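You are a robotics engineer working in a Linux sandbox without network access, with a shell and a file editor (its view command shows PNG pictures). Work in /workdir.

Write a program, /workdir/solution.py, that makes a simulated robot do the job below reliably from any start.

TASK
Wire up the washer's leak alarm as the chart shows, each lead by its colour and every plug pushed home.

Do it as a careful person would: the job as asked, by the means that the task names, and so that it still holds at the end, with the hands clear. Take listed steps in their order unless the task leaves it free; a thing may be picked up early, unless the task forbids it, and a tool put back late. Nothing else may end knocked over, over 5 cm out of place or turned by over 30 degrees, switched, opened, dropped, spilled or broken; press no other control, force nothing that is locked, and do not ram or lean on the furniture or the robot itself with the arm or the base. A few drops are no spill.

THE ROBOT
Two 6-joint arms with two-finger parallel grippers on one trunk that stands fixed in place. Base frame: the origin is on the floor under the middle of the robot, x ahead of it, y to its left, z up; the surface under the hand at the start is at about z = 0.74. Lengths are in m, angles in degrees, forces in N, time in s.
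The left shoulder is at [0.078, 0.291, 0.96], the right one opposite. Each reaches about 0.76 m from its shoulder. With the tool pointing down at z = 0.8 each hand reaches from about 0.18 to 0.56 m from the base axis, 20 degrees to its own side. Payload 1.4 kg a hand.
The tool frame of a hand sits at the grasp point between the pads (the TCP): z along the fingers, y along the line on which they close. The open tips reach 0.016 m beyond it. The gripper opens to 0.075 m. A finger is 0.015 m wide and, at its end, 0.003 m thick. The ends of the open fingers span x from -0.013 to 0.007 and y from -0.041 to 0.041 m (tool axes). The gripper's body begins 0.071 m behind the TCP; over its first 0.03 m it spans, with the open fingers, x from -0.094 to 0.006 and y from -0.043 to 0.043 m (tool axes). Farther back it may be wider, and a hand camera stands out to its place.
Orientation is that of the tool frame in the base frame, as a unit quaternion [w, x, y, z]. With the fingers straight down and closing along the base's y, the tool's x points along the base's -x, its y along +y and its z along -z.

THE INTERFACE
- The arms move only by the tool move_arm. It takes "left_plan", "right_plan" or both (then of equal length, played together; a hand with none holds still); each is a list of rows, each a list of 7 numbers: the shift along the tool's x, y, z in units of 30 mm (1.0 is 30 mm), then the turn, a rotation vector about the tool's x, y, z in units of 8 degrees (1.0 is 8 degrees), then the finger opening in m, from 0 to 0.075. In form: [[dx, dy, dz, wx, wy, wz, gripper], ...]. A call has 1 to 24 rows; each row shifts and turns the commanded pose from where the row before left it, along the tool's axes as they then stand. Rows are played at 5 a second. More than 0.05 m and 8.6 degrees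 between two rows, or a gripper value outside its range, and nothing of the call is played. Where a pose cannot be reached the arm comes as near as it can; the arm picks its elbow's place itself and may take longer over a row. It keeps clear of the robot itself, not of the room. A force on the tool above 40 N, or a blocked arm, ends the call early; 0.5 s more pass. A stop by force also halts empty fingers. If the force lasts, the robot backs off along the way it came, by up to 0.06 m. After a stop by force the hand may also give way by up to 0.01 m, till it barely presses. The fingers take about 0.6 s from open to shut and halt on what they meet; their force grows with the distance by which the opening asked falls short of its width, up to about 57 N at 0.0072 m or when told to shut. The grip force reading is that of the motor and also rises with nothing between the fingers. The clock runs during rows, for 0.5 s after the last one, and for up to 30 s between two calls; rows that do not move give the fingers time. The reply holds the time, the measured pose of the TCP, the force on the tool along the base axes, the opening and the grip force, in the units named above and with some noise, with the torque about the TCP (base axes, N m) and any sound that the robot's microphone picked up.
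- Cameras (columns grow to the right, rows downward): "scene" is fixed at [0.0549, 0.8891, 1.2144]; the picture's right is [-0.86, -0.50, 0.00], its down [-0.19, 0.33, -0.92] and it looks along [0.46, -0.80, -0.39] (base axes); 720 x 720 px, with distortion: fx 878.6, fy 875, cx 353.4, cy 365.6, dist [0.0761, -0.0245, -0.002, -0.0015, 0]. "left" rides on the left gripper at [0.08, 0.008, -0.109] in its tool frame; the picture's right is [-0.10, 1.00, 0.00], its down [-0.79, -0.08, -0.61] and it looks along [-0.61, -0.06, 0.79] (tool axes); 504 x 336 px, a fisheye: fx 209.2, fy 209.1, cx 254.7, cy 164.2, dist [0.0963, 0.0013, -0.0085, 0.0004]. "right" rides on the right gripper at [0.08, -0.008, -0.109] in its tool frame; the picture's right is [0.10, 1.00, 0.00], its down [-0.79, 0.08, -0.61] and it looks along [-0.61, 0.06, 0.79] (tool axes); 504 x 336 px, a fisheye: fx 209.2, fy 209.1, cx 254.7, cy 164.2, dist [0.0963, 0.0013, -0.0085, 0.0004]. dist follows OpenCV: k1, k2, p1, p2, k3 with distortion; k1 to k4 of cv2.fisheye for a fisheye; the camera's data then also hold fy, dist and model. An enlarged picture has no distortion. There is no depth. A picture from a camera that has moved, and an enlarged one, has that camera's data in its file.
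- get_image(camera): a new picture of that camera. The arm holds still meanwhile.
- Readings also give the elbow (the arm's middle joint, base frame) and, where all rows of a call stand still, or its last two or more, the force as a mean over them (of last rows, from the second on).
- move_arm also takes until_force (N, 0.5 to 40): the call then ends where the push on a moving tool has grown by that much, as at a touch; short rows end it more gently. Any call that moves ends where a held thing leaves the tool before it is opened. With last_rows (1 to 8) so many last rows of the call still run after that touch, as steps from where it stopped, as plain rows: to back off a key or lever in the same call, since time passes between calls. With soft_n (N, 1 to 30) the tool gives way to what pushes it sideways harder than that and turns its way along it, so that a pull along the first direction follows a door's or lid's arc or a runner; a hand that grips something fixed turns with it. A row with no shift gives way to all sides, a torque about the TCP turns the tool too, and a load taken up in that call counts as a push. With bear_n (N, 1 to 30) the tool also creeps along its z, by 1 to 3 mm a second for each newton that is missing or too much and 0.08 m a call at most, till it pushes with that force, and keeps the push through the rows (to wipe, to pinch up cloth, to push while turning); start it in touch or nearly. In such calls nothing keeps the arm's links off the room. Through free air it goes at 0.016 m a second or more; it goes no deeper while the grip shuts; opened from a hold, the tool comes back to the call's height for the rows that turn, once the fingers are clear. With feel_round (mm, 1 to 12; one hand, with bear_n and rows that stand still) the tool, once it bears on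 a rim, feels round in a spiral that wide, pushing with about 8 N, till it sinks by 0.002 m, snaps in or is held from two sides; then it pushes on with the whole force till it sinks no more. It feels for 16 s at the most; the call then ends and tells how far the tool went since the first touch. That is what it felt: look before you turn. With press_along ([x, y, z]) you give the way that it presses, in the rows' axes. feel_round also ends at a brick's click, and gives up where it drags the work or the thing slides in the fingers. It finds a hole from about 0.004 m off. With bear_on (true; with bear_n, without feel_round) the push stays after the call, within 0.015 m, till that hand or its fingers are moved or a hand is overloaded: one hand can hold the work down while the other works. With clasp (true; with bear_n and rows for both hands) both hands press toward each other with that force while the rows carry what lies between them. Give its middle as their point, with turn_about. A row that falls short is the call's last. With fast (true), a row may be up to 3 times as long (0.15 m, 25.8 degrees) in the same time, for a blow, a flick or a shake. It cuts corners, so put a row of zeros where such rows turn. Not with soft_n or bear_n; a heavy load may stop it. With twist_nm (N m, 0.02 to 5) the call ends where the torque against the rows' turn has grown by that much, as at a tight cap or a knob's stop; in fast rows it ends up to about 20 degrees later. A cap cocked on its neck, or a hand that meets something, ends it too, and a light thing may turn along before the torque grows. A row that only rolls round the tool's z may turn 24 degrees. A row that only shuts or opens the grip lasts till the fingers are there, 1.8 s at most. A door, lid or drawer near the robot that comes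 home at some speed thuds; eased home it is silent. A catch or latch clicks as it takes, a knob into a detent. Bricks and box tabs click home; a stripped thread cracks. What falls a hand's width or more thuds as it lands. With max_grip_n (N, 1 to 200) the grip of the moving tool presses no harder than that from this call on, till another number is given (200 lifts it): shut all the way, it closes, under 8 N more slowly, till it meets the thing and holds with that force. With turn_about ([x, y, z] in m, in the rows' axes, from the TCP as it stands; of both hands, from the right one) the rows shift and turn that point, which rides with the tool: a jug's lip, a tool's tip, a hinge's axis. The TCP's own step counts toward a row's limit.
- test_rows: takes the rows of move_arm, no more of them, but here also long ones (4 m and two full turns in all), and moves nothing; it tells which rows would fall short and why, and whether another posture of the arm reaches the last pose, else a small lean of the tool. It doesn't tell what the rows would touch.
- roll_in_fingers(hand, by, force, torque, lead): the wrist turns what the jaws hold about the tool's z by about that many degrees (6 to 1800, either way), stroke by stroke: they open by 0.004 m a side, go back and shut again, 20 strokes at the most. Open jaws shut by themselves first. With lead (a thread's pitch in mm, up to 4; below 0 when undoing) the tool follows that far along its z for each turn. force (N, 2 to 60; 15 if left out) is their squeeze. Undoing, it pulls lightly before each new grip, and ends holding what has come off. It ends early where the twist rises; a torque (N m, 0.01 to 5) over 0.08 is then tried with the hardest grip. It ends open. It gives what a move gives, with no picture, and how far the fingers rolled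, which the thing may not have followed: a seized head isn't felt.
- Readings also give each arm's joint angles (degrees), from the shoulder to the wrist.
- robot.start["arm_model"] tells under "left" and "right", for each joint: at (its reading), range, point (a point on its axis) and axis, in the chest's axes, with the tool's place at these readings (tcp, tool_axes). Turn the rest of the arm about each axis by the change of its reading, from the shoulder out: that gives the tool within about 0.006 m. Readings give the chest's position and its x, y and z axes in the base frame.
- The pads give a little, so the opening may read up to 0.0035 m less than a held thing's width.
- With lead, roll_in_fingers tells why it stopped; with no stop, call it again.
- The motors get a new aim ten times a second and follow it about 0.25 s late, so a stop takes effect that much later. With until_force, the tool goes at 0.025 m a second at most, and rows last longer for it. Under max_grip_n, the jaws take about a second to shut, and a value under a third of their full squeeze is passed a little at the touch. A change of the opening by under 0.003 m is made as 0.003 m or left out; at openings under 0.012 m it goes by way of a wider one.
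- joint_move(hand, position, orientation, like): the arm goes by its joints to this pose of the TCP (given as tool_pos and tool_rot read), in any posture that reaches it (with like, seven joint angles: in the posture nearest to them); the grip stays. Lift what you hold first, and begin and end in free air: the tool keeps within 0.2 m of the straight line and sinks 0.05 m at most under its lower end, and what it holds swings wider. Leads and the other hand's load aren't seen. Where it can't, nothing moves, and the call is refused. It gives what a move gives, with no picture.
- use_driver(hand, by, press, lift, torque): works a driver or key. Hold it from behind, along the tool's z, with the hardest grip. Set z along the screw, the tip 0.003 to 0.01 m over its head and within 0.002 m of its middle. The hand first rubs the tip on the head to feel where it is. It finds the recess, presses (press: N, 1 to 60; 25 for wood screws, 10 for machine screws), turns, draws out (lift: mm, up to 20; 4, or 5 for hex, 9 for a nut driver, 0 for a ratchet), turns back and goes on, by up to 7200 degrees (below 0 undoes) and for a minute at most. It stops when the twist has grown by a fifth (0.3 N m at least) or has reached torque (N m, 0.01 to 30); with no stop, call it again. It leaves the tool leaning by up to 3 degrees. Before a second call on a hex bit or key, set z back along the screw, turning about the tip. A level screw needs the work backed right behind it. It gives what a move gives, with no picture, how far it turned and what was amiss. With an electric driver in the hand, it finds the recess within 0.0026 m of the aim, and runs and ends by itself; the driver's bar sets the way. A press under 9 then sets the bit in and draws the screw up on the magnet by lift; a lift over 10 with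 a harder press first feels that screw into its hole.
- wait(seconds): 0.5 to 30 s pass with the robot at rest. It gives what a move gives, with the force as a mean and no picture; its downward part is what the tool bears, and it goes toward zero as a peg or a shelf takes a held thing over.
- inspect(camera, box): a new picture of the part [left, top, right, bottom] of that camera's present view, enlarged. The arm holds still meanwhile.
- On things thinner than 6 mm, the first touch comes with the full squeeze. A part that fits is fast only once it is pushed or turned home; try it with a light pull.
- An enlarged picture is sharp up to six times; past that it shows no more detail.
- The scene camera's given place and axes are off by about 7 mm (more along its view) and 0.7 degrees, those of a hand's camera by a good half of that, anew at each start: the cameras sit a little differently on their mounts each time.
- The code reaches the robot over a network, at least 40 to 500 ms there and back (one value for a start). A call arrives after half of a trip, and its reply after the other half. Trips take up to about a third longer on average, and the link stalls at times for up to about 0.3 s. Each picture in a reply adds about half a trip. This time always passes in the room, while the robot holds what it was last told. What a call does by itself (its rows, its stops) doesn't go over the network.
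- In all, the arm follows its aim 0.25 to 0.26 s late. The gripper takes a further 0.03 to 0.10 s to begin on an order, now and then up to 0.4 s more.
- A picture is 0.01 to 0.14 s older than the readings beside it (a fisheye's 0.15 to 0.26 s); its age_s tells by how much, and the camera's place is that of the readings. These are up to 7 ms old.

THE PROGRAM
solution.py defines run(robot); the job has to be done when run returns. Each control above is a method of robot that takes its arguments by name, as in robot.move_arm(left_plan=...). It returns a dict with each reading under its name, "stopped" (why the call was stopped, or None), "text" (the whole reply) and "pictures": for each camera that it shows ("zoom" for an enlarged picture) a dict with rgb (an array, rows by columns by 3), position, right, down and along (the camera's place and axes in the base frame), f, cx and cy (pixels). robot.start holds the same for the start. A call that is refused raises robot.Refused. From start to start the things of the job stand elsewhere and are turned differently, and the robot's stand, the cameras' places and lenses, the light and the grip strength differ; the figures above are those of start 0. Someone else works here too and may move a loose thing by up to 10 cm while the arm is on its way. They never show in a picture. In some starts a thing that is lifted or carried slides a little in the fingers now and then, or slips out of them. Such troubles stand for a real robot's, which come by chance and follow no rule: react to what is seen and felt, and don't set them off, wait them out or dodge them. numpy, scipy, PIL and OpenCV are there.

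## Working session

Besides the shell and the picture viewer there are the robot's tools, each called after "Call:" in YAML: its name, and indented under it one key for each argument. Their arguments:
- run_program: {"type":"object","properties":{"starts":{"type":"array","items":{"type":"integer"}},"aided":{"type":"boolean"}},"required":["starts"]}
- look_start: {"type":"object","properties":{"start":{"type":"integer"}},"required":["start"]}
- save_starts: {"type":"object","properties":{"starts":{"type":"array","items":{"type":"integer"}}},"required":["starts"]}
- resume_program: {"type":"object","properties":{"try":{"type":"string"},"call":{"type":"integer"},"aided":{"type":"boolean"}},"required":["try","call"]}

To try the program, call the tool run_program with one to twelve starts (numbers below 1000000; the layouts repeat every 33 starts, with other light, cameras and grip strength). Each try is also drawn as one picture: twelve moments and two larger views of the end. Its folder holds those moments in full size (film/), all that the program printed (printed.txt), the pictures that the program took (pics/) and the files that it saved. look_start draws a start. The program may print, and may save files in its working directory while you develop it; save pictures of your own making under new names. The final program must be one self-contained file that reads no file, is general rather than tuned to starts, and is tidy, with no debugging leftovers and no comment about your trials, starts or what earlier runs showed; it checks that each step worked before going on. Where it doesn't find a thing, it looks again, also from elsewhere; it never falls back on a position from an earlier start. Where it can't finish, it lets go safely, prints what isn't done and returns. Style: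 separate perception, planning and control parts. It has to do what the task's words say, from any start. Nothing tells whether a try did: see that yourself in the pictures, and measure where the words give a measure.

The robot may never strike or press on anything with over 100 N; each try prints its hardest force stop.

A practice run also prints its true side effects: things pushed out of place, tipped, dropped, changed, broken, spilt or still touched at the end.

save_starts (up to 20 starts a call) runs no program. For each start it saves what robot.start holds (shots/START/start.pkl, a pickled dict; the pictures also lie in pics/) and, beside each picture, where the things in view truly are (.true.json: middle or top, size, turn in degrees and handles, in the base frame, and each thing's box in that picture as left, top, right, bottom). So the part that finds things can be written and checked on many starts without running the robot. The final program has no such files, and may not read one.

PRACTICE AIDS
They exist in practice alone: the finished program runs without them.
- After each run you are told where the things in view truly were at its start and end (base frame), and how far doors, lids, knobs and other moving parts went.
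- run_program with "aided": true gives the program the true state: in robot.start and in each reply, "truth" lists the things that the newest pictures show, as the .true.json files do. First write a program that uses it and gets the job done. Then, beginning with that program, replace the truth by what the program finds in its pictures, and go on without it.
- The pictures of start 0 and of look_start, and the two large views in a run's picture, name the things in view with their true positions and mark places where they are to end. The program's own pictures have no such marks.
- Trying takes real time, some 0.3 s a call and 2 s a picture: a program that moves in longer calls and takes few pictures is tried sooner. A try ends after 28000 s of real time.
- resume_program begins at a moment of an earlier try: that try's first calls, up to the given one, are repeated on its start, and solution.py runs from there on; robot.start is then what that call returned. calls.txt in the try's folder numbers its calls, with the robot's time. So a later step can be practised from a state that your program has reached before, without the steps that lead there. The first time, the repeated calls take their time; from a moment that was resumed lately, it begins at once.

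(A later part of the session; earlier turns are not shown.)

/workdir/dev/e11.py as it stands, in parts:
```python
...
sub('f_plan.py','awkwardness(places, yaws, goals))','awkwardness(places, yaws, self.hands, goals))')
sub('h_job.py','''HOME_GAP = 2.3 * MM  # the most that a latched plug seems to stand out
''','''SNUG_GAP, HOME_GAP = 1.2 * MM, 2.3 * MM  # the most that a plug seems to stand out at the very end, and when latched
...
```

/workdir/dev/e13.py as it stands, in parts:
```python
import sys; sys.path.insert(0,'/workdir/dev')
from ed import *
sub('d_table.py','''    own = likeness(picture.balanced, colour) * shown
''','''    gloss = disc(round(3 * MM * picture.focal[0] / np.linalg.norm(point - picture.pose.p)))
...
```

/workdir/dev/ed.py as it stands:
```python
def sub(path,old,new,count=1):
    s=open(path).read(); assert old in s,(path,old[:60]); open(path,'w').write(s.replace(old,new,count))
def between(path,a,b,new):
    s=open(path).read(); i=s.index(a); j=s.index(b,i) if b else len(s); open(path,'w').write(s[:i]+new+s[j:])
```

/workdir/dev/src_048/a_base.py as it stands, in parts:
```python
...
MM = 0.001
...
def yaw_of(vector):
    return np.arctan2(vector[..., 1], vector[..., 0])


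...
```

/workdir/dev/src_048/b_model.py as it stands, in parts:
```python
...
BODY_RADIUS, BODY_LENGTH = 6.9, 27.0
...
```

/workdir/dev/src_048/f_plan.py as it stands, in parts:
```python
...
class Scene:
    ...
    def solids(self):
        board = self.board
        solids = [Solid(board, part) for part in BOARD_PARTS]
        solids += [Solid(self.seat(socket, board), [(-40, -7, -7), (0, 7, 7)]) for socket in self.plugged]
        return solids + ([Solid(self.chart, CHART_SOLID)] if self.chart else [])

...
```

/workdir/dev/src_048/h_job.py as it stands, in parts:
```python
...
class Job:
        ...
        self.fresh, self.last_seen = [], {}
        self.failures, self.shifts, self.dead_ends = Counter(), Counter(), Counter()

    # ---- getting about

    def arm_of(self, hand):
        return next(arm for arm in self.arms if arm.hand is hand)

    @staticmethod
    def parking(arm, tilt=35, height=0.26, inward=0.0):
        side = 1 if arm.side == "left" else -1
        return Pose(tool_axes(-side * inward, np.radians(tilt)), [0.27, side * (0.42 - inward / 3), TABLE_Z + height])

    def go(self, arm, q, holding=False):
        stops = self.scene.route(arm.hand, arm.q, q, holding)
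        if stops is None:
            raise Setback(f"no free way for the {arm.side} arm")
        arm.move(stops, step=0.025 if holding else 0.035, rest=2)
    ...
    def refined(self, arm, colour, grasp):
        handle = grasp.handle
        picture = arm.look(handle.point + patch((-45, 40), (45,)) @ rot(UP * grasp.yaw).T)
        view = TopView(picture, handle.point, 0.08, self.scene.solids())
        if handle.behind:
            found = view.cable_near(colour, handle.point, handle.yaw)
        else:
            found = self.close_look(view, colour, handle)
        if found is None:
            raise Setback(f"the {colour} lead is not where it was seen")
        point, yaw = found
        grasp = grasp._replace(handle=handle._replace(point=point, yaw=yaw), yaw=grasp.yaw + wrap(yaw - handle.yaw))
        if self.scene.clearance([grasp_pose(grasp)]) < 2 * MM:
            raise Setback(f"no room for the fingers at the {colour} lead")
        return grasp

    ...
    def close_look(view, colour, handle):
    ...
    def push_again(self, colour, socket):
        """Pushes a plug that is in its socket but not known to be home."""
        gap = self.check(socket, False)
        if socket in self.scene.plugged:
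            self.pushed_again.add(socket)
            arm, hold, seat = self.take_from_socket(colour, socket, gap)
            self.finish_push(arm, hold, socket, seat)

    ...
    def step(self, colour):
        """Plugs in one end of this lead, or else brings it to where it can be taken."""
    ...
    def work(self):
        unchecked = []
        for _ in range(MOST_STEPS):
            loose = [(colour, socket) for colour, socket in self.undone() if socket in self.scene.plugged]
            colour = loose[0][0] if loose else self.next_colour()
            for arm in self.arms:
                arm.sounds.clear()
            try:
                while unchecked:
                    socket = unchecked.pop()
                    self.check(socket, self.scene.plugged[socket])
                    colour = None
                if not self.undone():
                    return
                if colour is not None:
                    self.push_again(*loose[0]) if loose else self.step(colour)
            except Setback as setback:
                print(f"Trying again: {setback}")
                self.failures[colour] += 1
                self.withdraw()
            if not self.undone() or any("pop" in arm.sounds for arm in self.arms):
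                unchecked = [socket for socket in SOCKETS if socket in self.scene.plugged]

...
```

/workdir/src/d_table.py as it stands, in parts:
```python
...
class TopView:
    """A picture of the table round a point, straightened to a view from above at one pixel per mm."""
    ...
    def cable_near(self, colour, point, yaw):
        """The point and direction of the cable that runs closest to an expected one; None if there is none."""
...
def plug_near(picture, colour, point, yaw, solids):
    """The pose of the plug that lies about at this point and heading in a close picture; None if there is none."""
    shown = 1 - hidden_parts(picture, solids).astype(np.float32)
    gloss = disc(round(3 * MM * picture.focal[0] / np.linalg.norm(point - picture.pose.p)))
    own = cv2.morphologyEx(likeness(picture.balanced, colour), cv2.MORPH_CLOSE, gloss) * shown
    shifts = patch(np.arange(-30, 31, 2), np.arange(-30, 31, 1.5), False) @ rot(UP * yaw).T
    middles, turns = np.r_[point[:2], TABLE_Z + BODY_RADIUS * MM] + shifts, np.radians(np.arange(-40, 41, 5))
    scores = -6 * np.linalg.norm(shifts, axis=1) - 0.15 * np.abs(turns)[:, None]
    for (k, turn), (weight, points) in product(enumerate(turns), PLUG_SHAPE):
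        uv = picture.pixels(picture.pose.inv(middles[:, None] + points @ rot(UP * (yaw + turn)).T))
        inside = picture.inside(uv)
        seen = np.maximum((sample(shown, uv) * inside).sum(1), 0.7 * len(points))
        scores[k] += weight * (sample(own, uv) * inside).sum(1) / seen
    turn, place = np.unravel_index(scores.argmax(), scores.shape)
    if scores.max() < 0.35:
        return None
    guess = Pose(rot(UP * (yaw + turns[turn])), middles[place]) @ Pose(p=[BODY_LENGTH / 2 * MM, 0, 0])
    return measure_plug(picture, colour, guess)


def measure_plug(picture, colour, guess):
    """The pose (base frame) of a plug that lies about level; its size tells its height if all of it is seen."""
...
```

View /workdir/view/a.png

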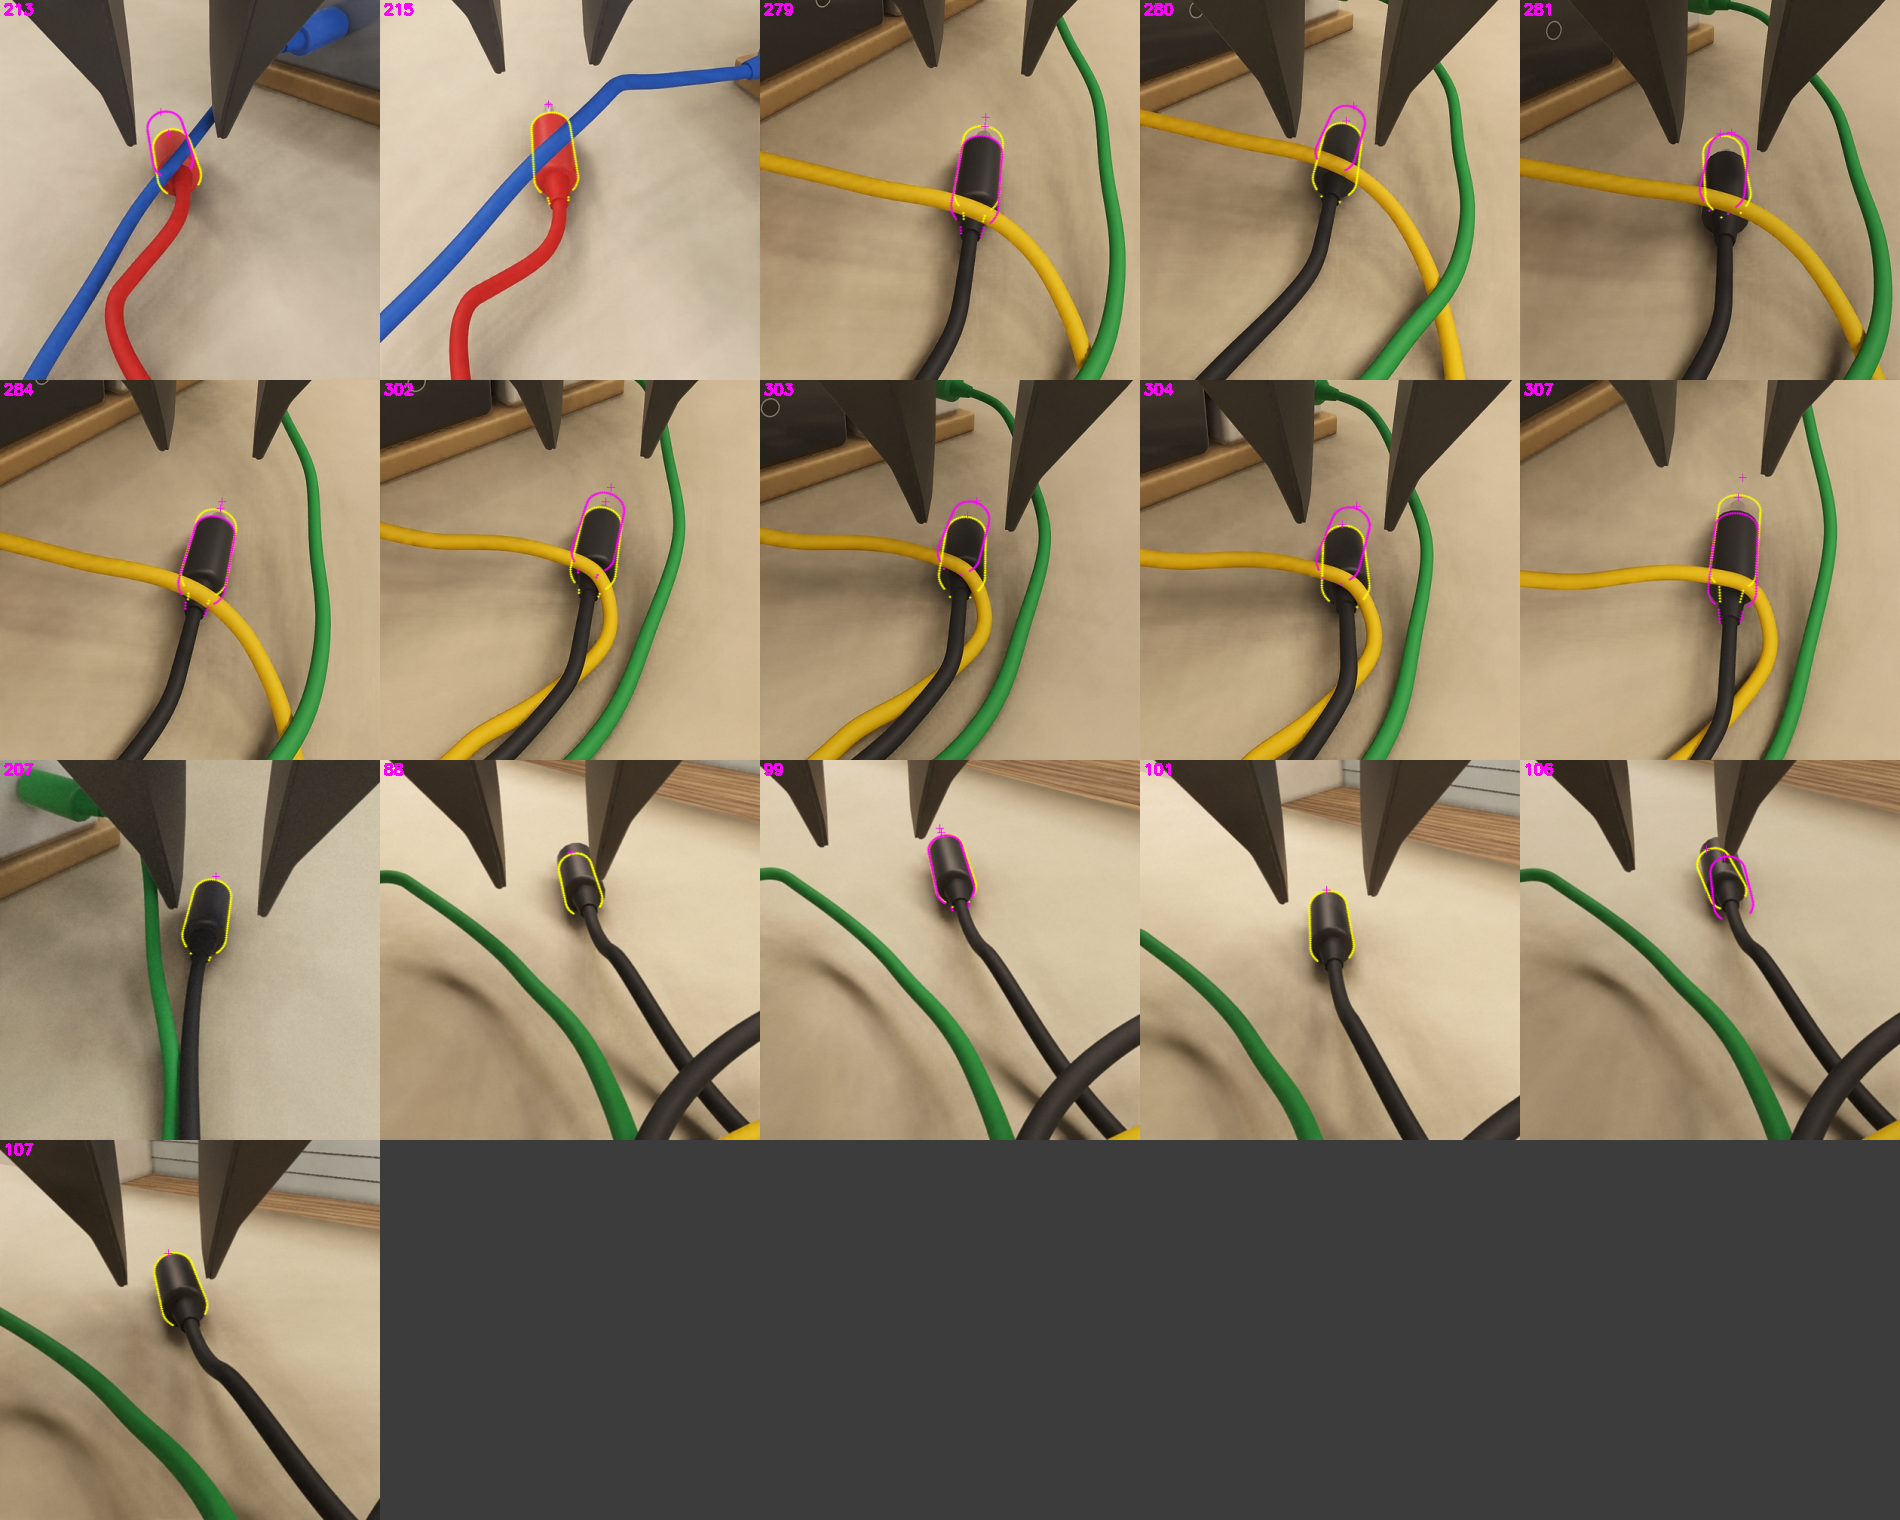

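```bash
cd /workdir; cat > dev/e14.py <<'E'
import sys; sys.path.insert(0,'/workdir/dev')
from ed import *
sub('h_job.py','''        view = TopView(picture, handle.point, 0.08, self.scene.solids())
        if handle.behind:
            found = view.cable_near(colour, handle.point, handle.yaw)
        else:
            found = self.close_look(view, colour, handle)
''','''        if handle.behind:
            view = TopView(picture, handle.point, 0.08, self.scene.solids())
            found = view.cable_near(colour, handle.point, handle.yaw)
        else:
            found = plug_near(picture, colour, handle.point, handle.yaw, self.scene.solids())
''')
between('h_job.py','    @staticmethod\n    def close_look','    @staticmethod\n    def touch_down','')
sub('d_table.py','"""The pose of the plug that lies about at this point and heading in a close picture; None if there is none."""','"""The middle and heading of the plug that lies about so in a close picture; None if there is none."""')
sub('d_table.py','''    return measure_plug(picture, colour, guess)
''','''    plug = measure_plug(picture, colour, guess)
    return plug([-BODY_LENGTH / 2 * MM, 0, 0]), yaw_of(plug.R[:, 0])
''')
sub('h_job.py','''                if colour is not None:
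                    self.push_again(*loose[0]) if loose else self.step(colour)
''','''                if colour is not None and loose:
                    self.push_again(*loose[0])
                elif colour is not None:
                    self.step(colour)
''')
E
(cd src && python ../dev/e14.py); awk 'length>120{print FILENAME": "FNR": "length}' src/*.py; cat src/a_base.py src/b_model.py src/g_arm.py
```

```text
src/d_plug.py: 22: 121
src/f_plan.py: 96: 122
src/f_plan.py: 133: 122
"""Wires up the washer's leak alarm: every lead goes into its two sockets and is pushed home."""
import re
from collections import Counter, namedtuple
from contextlib import suppress
from itertools import combinations, product

import cv2
import numpy as np
from scipy.optimize import least_squares, linear_sum_assignment
from scipy.spatial.transform import Rotation

MM = 0.001
UP = np.array([0.0, 0.0, 1.0])

# ======================================================================================
# Geometry
# ======================================================================================


def unit(v):
    return v / np.linalg.norm(v, axis=-1, keepdims=True)


def rot(vector):
    return cv2.Rodrigues(np.asarray(vector, float))[0]


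def rotvec(matrix):
    return Rotation.from_matrix(matrix).as_rotvec()


def heading(yaw):
    return np.stack([np.cos(yaw), np.sin(yaw), np.zeros_like(yaw)], -1)


def yaw_of(vector):
    return np.arctan2(vector[..., 1], vector[..., 0])


def wrap(angle):
    return (angle + np.pi) % (2 * np.pi) - np.pi


def patch(xs, ys, mirrored=True):
    """Points (m) on a small grid given in mm, on both sides of the x axis if mirrored."""
    return np.array([(x, s * y, 0) for x in xs for y in ys for s in ((1, -1) if mirrored else (1,))]) * MM


class Pose:
    """A rigid frame: axes R (as columns) and origin p."""

    def __init__(self, R=None, p=None):
        self.R = np.eye(3) if R is None else np.array(R, float)
        self.p = np.zeros(3) if p is None else np.array(p, float)

    def __matmul__(self, other):
        return Pose(self.R @ other.R, self.R @ other.p + self.p)

    def __call__(self, points):
        return np.asarray(points) @ self.R.T + self.p

    @property
    def inv(self):
        return Pose(self.R.T, -self.R.T @ self.p)

    def shifted(self, by):
        return Pose(self.R, self.p + by)

    def nudged(self, step):
        """Turned about its own origin by step[:3] and shifted by step[3:], in the outer axes."""
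        return Pose(rot(step[:3]) @ self.R, self.p + step[3:])

    def minus(self, other):
        return np.r_[rotvec(self.R @ other.R.T), self.p - other.p]


class Solid:
    """A box, given by its lower and upper corner (mm) in a frame."""

    def __init__(self, pose, corners):
        self.pose, (self.low, self.high) = pose, np.asarray(corners) * MM

    def lattice(self, spacing):
        """Points that fill the box, its corners among them."""
        axes = [np.linspace(a, b, int((b - a) / spacing) + 2) for a, b in zip(self.low, self.high)]
        return self.pose(np.stack(np.meshgrid(*axes), -1).reshape(-1, 3))

    def distance(self, points):
        local = self.pose.inv(points)
        beyond = np.maximum(self.low - local, local - self.high)
        return np.linalg.norm(np.maximum(beyond, 0), axis=-1) + np.minimum(beyond.max(-1), 0)


def tool_axes(yaw, tilt):
    """Jaws level and across the heading yaw, fingers tilted forward from straight down."""
    z = np.sin(tilt) * heading(yaw) - np.cos(tilt) * UP
    y = heading(yaw + np.pi / 2)
    return np.column_stack([np.cross(y, z), y, z])


class Picture:
    """A camera picture; points are given in the camera's frame (right, down, along)."""

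    def __init__(self, data):
        self.rgb = np.asarray(data["rgb"], np.uint8)
        axes = np.column_stack([data["right"], data["down"], data["along"]])
        self.read = Pose(Rotation.from_matrix(axes).as_matrix(), data["position"])
        self.focal = np.array([data["f"], data.get("fy", data["f"])], float)
        self.centre = np.array([data["cx"], data["cy"]], float)
        self.dist = data.get("dist")
        self.fisheye = data.get("model") == "fisheye"
        self.pose = self.read

    def pixels(self, points):
        x, y, z = np.moveaxis(np.asarray(points, float), -1, 0)
        if self.fisheye:
            r = np.maximum(np.hypot(x, y), 1e-9)
            t = np.arctan2(r, z)
            k = self.dist
            s = t * (1 + t**2 * (k[0] + t**2 * (k[1] + t**2 * (k[2] + t**2 * k[3])))) / r
            s = np.where(t < 1.15, s, 1e3 / r)
            a, b = x * s, y * s
        else:
            z = np.maximum(z, 1e-4)
            a, b = x / z, y / z
            if self.dist is not None:
                k1, k2, p1, p2, k3 = self.dist
                r2 = np.minimum(a * a + b * b, 1.0)
                s = 1 + r2 * (k1 + r2 * (k2 + r2 * k3))
                a, b = (a * s + 2 * p1 * a * b + p2 * (r2 + 2 * a * a),
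                        b * s + p1 * (r2 + 2 * b * b) + 2 * p2 * a * b)
        return np.stack([a, b], -1) * self.focal + self.centre

    def inside(self, uv, margin=0):
        h, w = self.rgb.shape[:2]
        return ((uv >= margin) & (uv <= np.array([w, h]) - 1 - margin)).all(-1)


def sample(image, uv):
    uv = np.clip(uv, -1e4, 1e4).astype(np.float32)
    return cv2.remap(image, uv[..., 0], uv[..., 1], cv2.INTER_LINEAR, borderMode=cv2.BORDER_REPLICATE)


# ======================================================================================
# What the things look like (sizes in mm)
# ======================================================================================
# Board frame: x into the front faces, y to the left along the row, z up; the origin is
# the controller's middle socket.

Socket = namedtuple("Socket", "y bore label text_z text_height face ink letters")
SOCKETS = {
    "cold valve": Socket(223.7, 2.23, "COLDVALVE", 22.9, 6.6, 110, 200, [
        (-26.3, 6.1), (-19.3, 6.6), (-12.6, 5.0), (-6.6, 5.9), (2.3, 5.9), (8.2, 6.1), (14.6, 5.0), (19.7, 6.0),
        (26.1, 5.4)]),
    "hot valve": Socket(143.1, 2.23, "HOTVALVE", 22.9, 7.6, 110, 200, [
        (-26.2, 6.5), (-18.2, 7.5), (-10.7, 6.4), (-1.0, 6.9), (5.8, 7.1), (13.1, 5.6), (19.0, 7.0), (26.3, 6.1)]),
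    "controller cold": Socket(80.0, 2.23, "COLD", 22.9, 8.6, 205, 60, [
        (-13.2, 7.9), (-4.2, 8.5), (4.7, 6.3), (12.7, 7.6)]),
    "controller hot": Socket(40.0, 2.23, "HOT", 22.9, 11.2, 205, 60, [
        (-11.6, 9.4), (0.5, 11.2), (11.8, 9.5)]),
    "controller siren": Socket(0.0, 2.23, "SIREN", 22.9, 7.9, 205, 60, [
        (-14.2, 6.8), (-8.7, 1.6), (-2.8, 7.2), (5.2, 6.5), (13.0, 6.8)]),
    "controller sensor": Socket(-40.0, 2.23, "SENSOR", 22.9, 5.9, 205, 60, [
        (-15.2, 5.0), (-9.5, 4.7), (-3.7, 5.0), (2.1, 5.0), (8.1, 5.8), (14.5, 5.2)]),
    "controller power": Socket(-80.0, 3.20, "POWER", 22.9, 6.4, 205, 60, [
        (-14.4, 5.2), (-7.8, 6.3), (-0.1, 8.6), (7.6, 5.2), (13.9, 5.5)]),
    "siren": Socket(-143.5, 2.23, "SIREN", 22.9, 11.2, 135, 60, [
        (-19.6, 9.6), (-11.8, 2.3), (-3.5, 10.1), (7.7, 9.1), (18.7, 9.5)]),
    "battery": Socket(-221.9, 3.20, "BATTERY", 22.9, 9.2, 62, 200, [
        (-25.5, 8.1), (-16.2, 8.7), (-8.4, 7.9), (-0.3, 7.9), (8.1, 7.6), (17.2, 8.3), (25.8, 8.1)]),
    "sensor": Socket(-300.5, 2.23, "SENSOR", 22.9, 9.9, 215, 60, [
        (-25.9, 8.4), (-16.1, 8.0), (-6.1, 8.4), (3.8, 8.4), (14.3, 9.9), (25.3, 8.8)]),
}

# Plug frame: x along the pin, the origin in the middle of the body's front.
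BODY_RADIUS, BODY_LENGTH = 6.9, 27.0
PLUG_PROFILE = [(0.0, 6.1), (-0.7, 6.9), (-25.6, 6.9), (-26.6, 6.5), (-27.0, 5.6)]
RELIEF_PROFILE = [(-27.0, 4.1), (-36.0, 2.7)]
PIN_LENGTH = {"blue": 14.0, "red": 14.0, "yellow": 14.0, "green": 14.0, "black": 10.0}
COLOURS = list(PIN_LENGTH)
CABLE_LENGTH = 0.37  # in m

# Finger frame (the tool's axes): the outer edge of a finger's back as (thickness, z), the corners of a
# finger as (x, distance from its pad, z), and the other parts of the hand as boxes.
FINGER_BACK = 6.0
FINGER_TIP = np.array([4.0, 0.0, 20.7]) * MM  # in m: the point that meets the table
FINGER_EDGE = [(2.75, 14.0), (7.5, -10.5), (12.5, -21.0)]
FINGER_CORNERS = np.array([(x, y, z) for front, thickness, z in [(-8, 2.8, 20.7), (-33, 8, -12), (-48, 16, -29),
                                                                 (-94, 30, -50), (-94, 30, -71)]
                           for x in (FINGER_BACK, front) for y in (0, thickness)])
HAND_PARTS = np.array([
    [(-94, -72, -105), (8, 72, -58)],  # slides
    [(-78, -34, -230), (-8, 34, -105)],  # wrist
    [(58, -28, -135), (104, 28, -95)],  # camera
], float)
FINGER_SHIFT = np.array([1.0, -0.6, -10.0])  # of this frame from the one that the arm reports

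TABLE_Z = 0.74
SOCKET_HEIGHT = 38.0
BOARD_PARTS = np.array([
    [(-11, -354, -38), (72, 279, -25)],  # base plate
    [(0, -334, -26), (62, 257, 36)],  # housings
    [(10, 105, 35), (52, 270, 70)],  # valve bodies
    [(6, -170, 35), (56, -117, 50)],  # horn
    [(6, -327, 35), (56, -274, 46)],  # probe
], float)

# Chart frame: x into the sheet, y to its left, z up along it; the origin is in the middle of its lower edge.
CHART_LEAN = np.radians(26.8)
CHART_SOLID = [(-25, -225, 0), (100, 225, 310)]
CHART_ROWS = 55.5 + 39.7 * np.arange(5)
LINK_ENDS = (83.0, -64.0)
CHART_COLUMNS = [(143.7, 86.0), (-133.7, 103.0)]  # the controller's and the devices': middle, widest word
WORD_HEIGHT = 18.0


# ======================================================================================
# Control
# ======================================================================================

ROW_SHIFT, ROW_TURN, MOST_ROWS = 0.03, np.radians(8), 24
WIDE_OPEN = 0.075
MOST_SAG = np.radians(1.5)
FRICTION = np.radians([0.17, 0.75, 0.4, 0.5, 0.4, 0.35])  # how far a joint trails its command


class Setback(Exception):
    """A step did not work out; the job goes on from a new look."""


class Stopped(Setback):
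    """The robot ended a move early."""


class Missed(Setback):
    """A held plug is not in its socket."""


class Arm:
    """Moves one arm in terms of its joint readings and takes its pictures."""

    def __init__(self, robot, side):
        self.robot, self.side = robot, side
        self.hand = Hand(robot.start, side)
        self.chain, self.sounds = self.hand.chain, []
        self.note(robot.start)
        self.aim, self.opening = self.q, WIDE_OPEN
        self.sag, self.friction = np.zeros(6), FRICTION.copy()
        self.lens = Picture(robot.start["pictures"][side])
        self.gain = white_balance(self.lens)

    @property
    def pose(self):
        return self.hand.pose(self.q)

    @property
    def snapped(self):
        return self.sounds[-1:] == ["snap"]

    def note(self, reply):
        q = np.radians(np.array(reply[self.side + "_joint angles"])[JOINTS])
        pose, slopes = self.chain.slopes(q)
        self.q = q + np.linalg.pinv(slopes[3:]) @ (np.array(reply[self.side + "_tool_pos"]) - pose.p)
        self.width = reply[self.side + "_gripper_width"]

    def call(self, control, **arguments):
        """Uses one of the robot's controls and notes what was heard meanwhile."""
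        try:
            reply = control(**arguments)
        except self.robot.Refused as refusal:
            raise Setback(f"the robot refused: {refusal}") from refusal
        for line in reply["text"].splitlines():
            if line.startswith("heard"):
                self.sounds += re.findall("snap|pop", line.replace("click", "snap"))
        return reply

    def rows(self, path):
        """The rows that lead the command through these joint angles, with the angles reached by each."""
        rows, q, pose = [], self.aim, self.chain.pose(self.aim)
        for goal in path:
            whole = self.chain.pose(goal).minus(pose)
            count = int(max(np.linalg.norm(whole[3:]) / 0.046, np.linalg.norm(whole[:3]) / ROW_TURN)) + 1
            for q_next in np.linspace(q, goal, count + 1)[1:]:
                following = self.chain.pose(q_next)
                step = pose.inv @ following
                rows.append((np.r_[step.p / ROW_SHIFT, rotvec(step.R) / ROW_TURN, self.opening].tolist(), q_next))
                q, pose = q_next, following
        return rows

    def follow(self, path):
        """Plays the commands. Raises Stopped if the robot ends the move early."""
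        rows = self.rows(path)
        for first in range(0, len(rows), MOST_ROWS):
            part = rows[first:first + MOST_ROWS]
            reply = self.call(self.robot.move_arm, **{self.side + "_plan": [row for row, _ in part]})
            self.note(reply)
            self.aim = part[-1][1]
            if reply["stopped"]:
                self.restart("now the measured one" in reply["stopped"])
                raise Stopped(reply["stopped"].split(";")[0])
            if "out of reach" in reply["text"]:
                self.restart(False)
                raise Stopped(f"the {self.side} arm fell short")

    def restart(self, known):
        """Makes the command equal to where the arm is."""
        self.aim = self.q
        if not known:
            pose, like = self.chain.pose(self.q), np.insert(np.degrees(self.q), 2, 0.0)
            self.note(self.call(self.robot.joint_move, hand=self.side, position=pose.p.tolist(), like=like.tolist(),
                                orientation=np.roll(Rotation.from_matrix(pose.R).as_quat(), 1).tolist()))

    def lead(self, q_from, q_to):
        """How far the command has to run ahead for the joints to come from one place to the other."""
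        change = q_to - q_from
        return np.where(np.abs(change) > np.radians(0.07), self.sag + self.friction * np.sign(change),
                        np.clip(self.aim - self.q, self.sag - self.friction, self.sag + self.friction))

    def move(self, goals, step=0.035, rest=0, free=True):
        """Goes in straight lines through these joint readings; free says that nothing is touched at the end."""
        path = [self.q]
        for goal in goals:
            path += self.hand.line(path[-1], goal, step)
        commands = [b + self.lead(a, b) for a, b in zip(path, path[1:])]
        before, way = self.q, np.sign(path[-1] - path[-2])
        self.follow(commands + commands[-1:] * rest)
        lag = self.aim - self.q
        if free and np.abs(lag - self.sag).max() > np.radians(6):
            self.restart(False)
            raise Setback(f"the {self.side} arm did not get where it was sent")
        if free:
            moved = np.abs(self.q - before) > np.radians(0.25)
            surprise = np.where(moved, lag - self.sag - self.friction * way, 0.0)
            self.friction = np.clip(self.friction + 0.1 * surprise * way, 0.4 * FRICTION, 2.5 * FRICTION)
            sag = np.clip(self.sag + 0.5 * surprise, lag - 1.3 * self.friction, lag + 1.3 * self.friction)
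            self.sag = np.clip(sag, -MOST_SAG, MOST_SAG)

    def joints(self, pose):
        q = self.hand.solve(pose, self.q, 0.02)
        if q is None:
            q = self.hand.solve(pose, None, 0.02)
        if q is None:
            raise Setback(f"a place is out of the {self.side} arm's reach")
        return q

    def reach(self, *poses, **options):
        self.move([self.joints(pose) for pose in poses], **options)

    def settle(self, pose, tolerance, tries=4, step=0.012):
        """Corrects until the fingers are within tolerance (along the base axes) of the pose."""
        for _ in range(tries):
            if (np.abs(self.pose.p - pose.p) < tolerance).all():
                break
            self.reach(pose, step=step, rest=1)

    def press(self, steps, point, direction):
        """Passes through poses, each with a force along a direction at a point of the finger frame."""
        commands, q = [], self.q
        for pose, force in steps:
            before, q = q, self.joints(pose)
            commands.append(q + self.sag + self.friction * np.sign(q - before) * (force == 0)
                            + self.hand.strain(q, pose(point), force * direction))
        if not all(self.chain.allows(command, 0.0) for command in commands):
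            raise Setback(f"the {self.side} arm cannot press so hard there")
        self.follow(commands)

    def grip(self, opening):
        if opening and not self.opening:
            with suppress(Stopped):
                self.follow([self.q] * 2)  # the robot forgets a pending push as the fingers open
            self.aim = self.q
        self.opening = opening
        for _ in range(3):
            with suppress(Stopped):
                return self.follow([self.aim] * 2)
        raise Setback(f"the {self.side} fingers are hindered")

    def look(self, points=None, margin=4):
        """An enlarged picture that shows these points (base frame) as far as possible, or else the whole view."""
        height, width = self.lens.rgb.shape[:2]
        box = [0, 0, width, height]
        if points is not None:
            uv = self.lens.pixels(self.hand.camera(self.q).inv(points))
            low, high = np.clip([uv.min(0) - margin, uv.max(0) + margin], 0, [width, height])
            half = np.minimum(np.maximum((high - low) / 2, max(42, 0.2 * (high - low).max())), [width / 2, height / 2])
            middle = np.clip((low + high) / 2, half, [width, height] - half)
            box = [int(v) for v in np.r_[middle - half, middle + half]]
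        picture = Picture(self.call(self.robot.inspect, camera=self.side, box=box)["pictures"]["zoom"])
        picture.q = self.chain.solve(picture.read @ self.hand.mount.inv, self.q, -1.0)
        picture.pose = self.hand.camera(picture.q)
        picture.balanced = balanced(picture.rgb, self.gain)
        picture.fingers, picture.opening = self.hand.fingers, self.width
        return picture
```

```bash
cd /workdir; cat src/c_face.py src/d_wiring.py src/e_kin.py
```

```text
# ======================================================================================
# Perception: the board's front
# ======================================================================================

FACE_SCALE = 4.0  # pixels per mm in straightened views of the front


def draw_letter(letter, width, height):
    """A bold sans-serif capital that fills a box of this many pixels."""
    thin = np.zeros((400, 400), np.uint8)
    cv2.putText(thin, letter, (40, 330), cv2.FONT_HERSHEY_SIMPLEX, 11, 255, 1)
    x, y, w, h = cv2.boundingRect(thin)
    rows, columns = np.nonzero(thin)
    pen = int(height * 0.19) | 1
    bold = np.zeros((height, width), np.uint8)
    bold[((rows - y) / (h - 1) * (height - pen) + pen // 2).round().astype(int),
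         ((columns - x) / max(w - 1, 1) * max(width - pen, 0) + min(pen, width) // 2).round().astype(int)] = 1
    return cv2.dilate(bold, np.ones((pen, pen), np.uint8))


def face_marks():
    """The letters and holes of the front: name, place (y, z in mm) and a small grey template."""
    fine, marks = 6, []
    scale = FACE_SCALE * fine

    def shrink(image):
        return cv2.GaussianBlur(cv2.resize(image.astype(np.float32), None, fx=1 / fine, fy=1 / fine,
                                           interpolation=cv2.INTER_AREA), (0, 0), 0.7)

    def canvas(half_width, half_height):
        return np.zeros([(2 * int(half * FACE_SCALE) + 1) * fine for half in (half_height, half_width)])

    for name, socket in SOCKETS.items():
        for letter, (offset, width) in zip(socket.label, socket.letters):
            if letter == "I":
                continue
            ink = canvas(width / 2 + 0.5, socket.text_height / 2 + 1.2)
            w, h = 2 * round(width * scale / 2), 2 * round(socket.text_height * scale / 2)
            top, left = (ink.shape[0] - h) // 2, (ink.shape[1] - w) // 2
            ink[top:top + h, left:left + w] = draw_letter(letter, w, h)
            marks.append((letter, (socket.y - offset, socket.text_z), shrink(ink * (socket.ink - socket.face))))
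        hole = canvas(socket.bore + 1.8, socket.bore + 1.8)
        radius = np.hypot(*(np.indices(hole.shape) - (len(hole) - 1) / 2)) / scale
        grey = np.where(radius < socket.bore, 55, np.where(radius < socket.bore + 0.65, 165, socket.face))
        marks.append((name, (socket.y, 0.0), shrink(grey)))
    return marks


MARKS = face_marks()
MARK_PLACES = np.array([(0.0, *place) for _, place, _ in MARKS]) * MM


def peak_offset(before, at, after):
    return float(np.clip(0.5 * (before - after) / min(before - 2 * at + after, -1e-6), -1, 1))


def match_marks(picture, board, window, peaks, least):
    """Looks for each mark within window mm of where the board's pose (in the camera) puts it.

    Returns the marks' numbers and the places on the front (y, z in mm) where they were seen.
    """
    grey = cv2.cvtColor(picture.rgb, cv2.COLOR_RGB2GRAY).astype(np.float32)
    numbers, places = [], []
    shown = picture.inside(picture.pixels(board(MARK_PLACES)), 4 if peaks == 1 else -40)
    for number in np.flatnonzero(shown):
        _, (y, z), template = MARKS[number]
        reach = int(window * FACE_SCALE)
        rows, columns = (np.arange(-(n // 2 + reach), n // 2 + reach + 1) / FACE_SCALE for n in template.shape)
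        grid = np.stack(np.broadcast_arrays(0.0, y - columns[None], z - rows[:, None]), -1) * MM
        score = cv2.matchTemplate(sample(grey, picture.pixels(board(grid))), template, cv2.TM_CCOEFF_NORMED)
        for _ in range(peaks):
            _, best, _, (u, v) = cv2.minMaxLoc(score)
            if best < least:
                break
            if 0 < u < 2 * reach and 0 < v < 2 * reach:
                numbers.append(number)
                places.append((y - (u - reach + peak_offset(*score[v, u - 1:u + 2])) / FACE_SCALE,
                               z - (v - reach + peak_offset(*score[v - 1:v + 2, u])) / FACE_SCALE))
            cv2.circle(score, (u, v), int(3 * FACE_SCALE), 0.0, -1)
    return np.array(numbers, int), np.array(places).reshape(-1, 2)


def agreeing(numbers, places):
    """Which matches fit one small shift, turn and change of scale of the whole front."""
    model = MARK_PLACES[numbers, 1:] @ [1, 1j] / MM
    seen = places @ [1, 1j]
    i, j = np.nonzero((model[:, None] - model[None]).real > 12)
    gain = (seen[i] - seen[j]) / (model[i] - model[j])
    fair = (np.abs(np.abs(gain) - 1) < 0.17) & (np.abs(np.angle(gain)) < 0.14)
    if not fair.any():
        return np.zeros(len(numbers), bool)
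    i, gain = i[fair][:4000], gain[fair][:4000]
    miss = np.abs(gain[:, None] * (model[None] - model[i, None]) + seen[i, None] - seen[None])
    return miss[np.argmax(np.clip(1 - (miss / 2.0) ** 2, 0, 1).sum(1))] < 2.0


FaceFit = namedtuple("FaceFit", "board information marks error")


def locate_face(pictures, board, window=25.0, turn_doubt=0.06):
    """The board's pose in the camera, from pictures taken at one place and a guess of it.

    The information matrix is for a turn about the board's origin and a shift, in the camera's axes.
    Returns None where too little of the front is recognised.
    """
    guess = board
    for step, reach in enumerate((window, 2.5, 1.2)):
        points, seen, owners, names = [], [], [], []
        for picture in pictures[:1] if step == 0 else pictures:
            numbers, places = match_marks(picture, board, reach, *((3, 0.62) if step == 0 else (1, 0.76)))
            if step == 0 and len(numbers):
                keep = agreeing(numbers, places)
                numbers, places = numbers[keep], places[keep]
            points.append(MARK_PLACES[numbers])
            seen.append(picture.pixels(board(np.c_[np.zeros(len(places)), places] * MM)))
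            owners.append(picture)
            names += [MARKS[n][0] for n in numbers]
        if len(names) < 5:
            return None
        noise = 1.0 if step == 0 else 0.25
        weights = np.repeat([2.0 if name in SOCKETS else 1.0 for name in names], 2) / noise

        def misses(change, start=board):
            pose = start.nudged(change)
            return np.concatenate([(o.pixels(pose(p)) - s).ravel() / (0.6 + o.focal[0] / 1500)
                                   for o, p, s in zip(owners, points, seen)]) * weights

        def cost(change, start=board):
            miss = misses(change)
            return np.r_[miss / (1 + (miss / 1.5) ** 2) ** 0.25, start.nudged(change).minus(guess)[:3] / turn_doubt]

        fit = least_squares(cost, np.zeros(6), x_scale=[0.01] * 3 + [0.001] * 3, method="lm")
        good = (np.abs(misses(fit.x)).reshape(-1, 2) < 4).all(1)
        board = board.nudged(fit.x)
    if good.sum() < 6 or good.mean() < 0.6:
        return None
    slopes = fit.jac[:-3][np.repeat(good, 2)]
    return FaceFit(board, slopes.T @ slopes, [name for name, ok in zip(names, good) if ok],
                   float(np.sqrt(np.mean(misses(fit.x)[np.repeat(good, 2)] ** 2))))


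# ======================================================================================
# Perception: the chart
# ======================================================================================


def chart_points(ys, zs):
    """Points (m) of the sheet: a row of them for each z (mm)."""
    return np.stack(np.broadcast_arrays(0.0, np.asarray(ys)[None], np.asarray(zs)[:, None]), -1) * MM


LINKS = chart_points(np.linspace(*LINK_ENDS, 7), CHART_ROWS)
LINK_PATTERN = [(0.6, LINKS), (0.4, chart_points(np.add.outer(LINK_ENDS, (-6, 6)).ravel(), CHART_ROWS)),
                (-1.0, chart_points(np.add.outer(LINK_ENDS, (-5, 0, 5)).ravel(), CHART_ROWS[1:] - 20))]


def locate_chart(picture, board):
    """The pose of the chart that stands behind the board, from its five links; None if it is not seen."""
    ink = np.max([likeness(picture.balanced, colour) for colour in COLOURS], 0) * (1 - hidden_parts(picture, []))
    best, spans = np.array([0.19, 0.0, 0.0]), np.array([0.16, 0.33, 0.27])
    for steps, blur in (((0.008, 0.01, 0.045), 0.004), ((0.002, 0.003, 0.012), 0.002)):
        smooth = cv2.GaussianBlur(ink.astype(np.float32), (0, 0), blur * picture.focal[0] / 0.5)
        xs, ys, yaws = (np.arange(b - span, b + span, step) for b, span, step in zip(best, spans, steps))
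        places = np.array(list(product(xs, ys, [-SOCKET_HEIGHT * MM])))
        scores = np.zeros((len(yaws), len(places)))
        for row, yaw in zip(scores, yaws):
            for weight, points in LINK_PATTERN:
                turned = points.reshape(-1, 3) @ (rot(UP * yaw) @ rot([0, CHART_LEAN, 0])).T
                uv = picture.pixels((picture.pose.inv @ board)(places[:, None] + turned))
                row += weight * (sample(smooth, uv) * picture.inside(uv)).mean(1)
        turn, place = np.unravel_index(scores.argmax(), scores.shape)
        best, spans = np.r_[places[place, :2], yaws[turn]], 2.5 * np.array(steps)
    chart = board @ Pose(rot(UP * best[2]) @ rot([0, CHART_LEAN, 0]), places[place])
    return chart if scores.max() > 0.4 else None


def draw_word(socket, widest):
    """A socket's name as the chart prints it, white on black, at two pixels per mm."""
    (first, first_width), (last, last_width) = socket.letters[0], socket.letters[-1]
    left, right = first - first_width / 2, last + last_width / 2
    scale = 8 * min(WORD_HEIGHT / socket.text_height, widest / (right - left))
    height = round(socket.text_height * scale)
    ink = np.zeros((height, round((right - left) * scale) + 2), np.float32)
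    for letter, (offset, width) in zip(socket.label, socket.letters):
        start, columns = round((offset - width / 2 - left) * scale), round(width * scale)
        ink[:, start:start + columns] = draw_letter(letter, columns, height)
    ink = np.pad(ink, ((20, 20), (max(round(8 * widest) - ink.shape[1], 0) // 2 + 8,) * 2))
    return cv2.GaussianBlur(cv2.resize(ink, None, fx=0.25, fy=0.25, interpolation=cv2.INTER_AREA), (0, 0), 1.2)


def assign(names, scores, least):
    """A different name for each row of scores; None unless each is the row's best and good enough."""
    rows, columns = linear_sum_assignment(scores, maximize=True)
    plain = (columns == scores.argmax(1)).all() and scores[rows, columns].min() > least
    return [names[column] for column in columns] if plain else None


def read_chart(picture, chart):
    """For each colour, the two sockets that the chart joins with it; None where it cannot be read."""
    def seen(points):
        return sample(picture.balanced, picture.pixels(picture.pose.inv(chart(points))))

    ends = seen(chart_points(np.add.outer(LINK_ENDS, (-4, 0, 4)).ravel(), CHART_ROWS))
    colours = assign(COLOURS, np.column_stack([likeness(ends, colour).mean(1) for colour in COLOURS]), 0.5)
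    columns = []
    for (middle, widest), own in zip(CHART_COLUMNS, (True, False)):
        names = [name for name in SOCKETS if name.startswith("controller") == own]
        words = [draw_word(SOCKETS[name], widest) for name in names]
        across = middle - np.arange(-widest / 2 - 9, widest / 2 + 9, 0.5)
        boxes = [-seen(chart_points(across, z - np.arange(-18, 18, 0.5))).mean(-1) for z in CHART_ROWS]
        scores = [[cv2.matchTemplate(box, word, cv2.TM_CCOEFF_NORMED).max() for word in words] for box in boxes]
        columns.append(assign(names, np.array(scores), 0.5))
    return dict(zip(colours, zip(*columns))) if colours and all(columns) else None


# ======================================================================================
# Planning: kinematics
# ======================================================================================

JOINTS = [0, 1, 3, 4, 5, 6]
STIFFNESS = np.array([80.0, 80.0, 80.0, 10.0, 10.0, 10.0])  # N m per radian
ELBOW = 2
TRUNK_FRONT = 0.162  # how far ahead of the base a hand camera has to stay when it is low


class Chain:
    """The six joints of an arm as the motors report them (base frame, radians)."""

    def __init__(self, start, side):
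        model = start["arm_model"][side]
        chest = Pose(np.transpose(start["chest axes"]), start["chest position"])
        self.at = np.radians(np.array(model["at"])[JOINTS])
        self.limits = np.radians(np.array(model["range"])[JOINTS])
        self.points = chest(np.array(model["point"])[JOINTS])
        self.axes = unit(np.array(model["axis"])[JOINTS] @ chest.R.T)
        self.tool = Pose(Rotation.from_matrix(chest.R @ np.transpose(model["tool_axes"])).as_matrix(),
                         chest(model["tcp"]))
        self.shoulder = self.points[0]

    def links(self, q):
        pose, axes, points = Pose(), [], []
        for axis, point, angle in zip(self.axes, self.points, q - self.at):
            axes.append(pose.R @ axis)
            points.append(pose(point))
            turn = rot(axis * angle)
            pose = pose @ Pose(turn, point - turn @ point)
        return pose @ self.tool, np.array(axes), np.array(points)

    def pose(self, q):
        return self.links(q)[0]

    def slopes(self, q, point=None):
        """The tool's pose, and its turn and a point's shift for each joint."""
        pose, axes, points = self.links(q)
        return pose, np.r_[axes.T, np.cross(axes, (pose.p if point is None else point) - points).T]

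    def guess(self, pose):
        """Joint angles of the right posture for a pose."""
        away = pose.p - self.shoulder
        azimuth, yaw = np.arctan2(away[1], away[0]), np.arctan2(-pose.R[0, 1], pose.R[1, 1])
        return np.array([-azimuth, 0.6, 1.7, 0.5, np.pi / 2, np.clip(wrap(yaw - azimuth), -2.0, 2.0)])

    def solve(self, pose, near=None, margin=0.05):
        """Joint angles for a pose, at least margin from their limits; None where there are none."""
        q = self.guess(pose) if near is None else near
        for _ in range(40):
            now, slopes = self.slopes(q)
            miss = pose.minus(now)
            if np.abs(miss).max() < 1e-5:
                return q if self.allows(q, margin) else None
            step = np.linalg.solve(slopes.T @ slopes + 1e-7 * np.eye(6), slopes.T @ miss)
            q = np.clip(q + step * min(1.0, 0.4 / np.abs(step).max()), *(self.limits + [-0.02, 0.02]).T)
        return None

    def allows(self, q, margin):
        return bool(((q > self.limits[:, 0] + margin) & (q < self.limits[:, 1] - margin)).all())


class Hand:
    """Where an arm's fingers and camera truly are for given joint readings."""

    DOUBT = np.r_[np.radians([1.5] * 6), np.radians([1.5] * 3), [3 * MM] * 3]

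    def __init__(self, start, side):
        self.side, self.chain = side, Chain(start, side)
        self.mount = self.chain.tool.inv @ Picture(start["pictures"][side]).read
        self.fingers = self.mount.inv @ Pose(p=FINGER_SHIFT * MM)  # in the camera
        self.errors = np.zeros(12)  # of the joint readings, and of the gripper on the wrist

    def offset(self, errors):
        return Pose(p=FINGER_SHIFT * MM).nudged(errors[6:])

    def pose(self, q, errors=None):
        errors = self.errors if errors is None else errors
        return self.chain.pose(q + errors[:6]) @ self.offset(errors)

    def camera(self, q, errors=None):
        return self.pose(q, errors) @ self.fingers.inv

    def solve(self, pose, near=None, margin=0.05):
        """Joint readings at which the fingers have this pose, or None."""
        q = self.chain.solve(pose @ self.offset(self.errors).inv, None if near is None else near + self.errors[:6], 0)
        return q - self.errors[:6] if q is not None and self.chain.allows(q - self.errors[:6], margin) else None

    def posture(self, pose, margin, least_bend):
        """Like solve, but with the elbow bent by at least so many degrees: a stretched arm steers badly."""
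        q = self.solve(pose, margin=margin)
        return q if q is not None and np.degrees(q[ELBOW]) > least_bend else None

    def trunk_gap(self, q):
        """How far the camera of a hand near the table is from where the robot would refuse to go."""
        corners = Solid(self.chain.pose(q) @ Pose(p=FINGER_SHIFT * MM), HAND_PARTS[-1]).lattice(1.0)
        return (corners[:, 0] + 0.3 * (corners[:, 2] - 0.8)).min() - TRUNK_FRONT

    def strain(self, q, point, force):
        """How far the soft joints have to be commanded beyond q to press with a force at a point."""
        return self.chain.slopes(q + self.errors[:6], point)[1][3:].T @ force / STIFFNESS

    def line(self, q_from, q_to, step):
        """Joint readings along a straight line of the fingers, in steps of at most this length."""
        a, b = self.pose(q_from), self.pose(q_to)
        count = int(np.ceil(max(np.linalg.norm(b.p - a.p) / step, np.abs(q_to - q_from).max() / (3.5 * step), 1)))
        path = []
        for share in np.arange(1, count) / count:
            q = q_from + share * (q_to - q_from)
            straight = self.solve(Pose(self.pose(q).R, a.p + share * (b.p - a.p)), q, 0.02)
            path.append(q if straight is None else straight)
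        return path + [q_to]


class Calibration:
    """Estimates the board's place and both hands' errors together, from sightings of the board's front."""

    SLOP = np.r_[np.radians([0.5] * 3), [1.5 * MM] * 3]

    def __init__(self, hands, place):
        self.hands = hands
        self.state = np.r_[place[:2], TABLE_Z + SOCKET_HEIGHT * MM, 0.0, np.zeros(12 * len(hands))]
        self.spread = np.diag(np.r_[0.05, 0.05, 0.3 * MM, 0.3, np.tile(Hand.DOUBT, len(hands))] ** 2)

    @property
    def board(self):
        return self.board_of(self.state)

    @staticmethod
    def board_of(state):
        return Pose(rot(UP * state[3]), state[:3])

    def expected(self, hand, q, state):
        errors = state[4:].reshape(-1, 12)[self.hands.index(hand)]
        return hand.camera(q, errors).inv @ self.board_of(state)

    def update(self, hand, q, fit):
        """Takes in a sighting and returns the board's best pose in that camera; None if it is implausible."""
        noise = np.linalg.inv(fit.information + np.diag([1.0] * 3 + [10.0] * 3)) * 4
        state = self.state
        for _ in range(2):
            expected = self.expected(hand, q, state)
            slopes = np.column_stack([self.expected(hand, q, state + step).minus(expected) / 1e-5
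                                      for step in np.eye(len(state)) * 1e-5])
            lever = np.eye(6)
            lever[3:, :3] = np.cross(np.eye(3), expected.p - hand.fingers.p).T
            total = slopes @ self.spread @ slopes.T + lever @ np.diag(self.SLOP**2) @ lever.T + noise
            surprise = fit.board.minus(expected) + slopes @ (state - self.state)
            weighed = np.linalg.solve(total, surprise)
            state = self.state + self.spread @ slopes.T @ weighed
        if surprise @ weighed > 150:
            return None
        self.state = state
        self.spread = self.spread - self.spread @ slopes.T @ np.linalg.solve(total, slopes @ self.spread)
        for each, errors in zip(self.hands, state[4:].reshape(-1, 12)):
            each.errors = errors
        return fit.board.nudged(-noise @ weighed)
```

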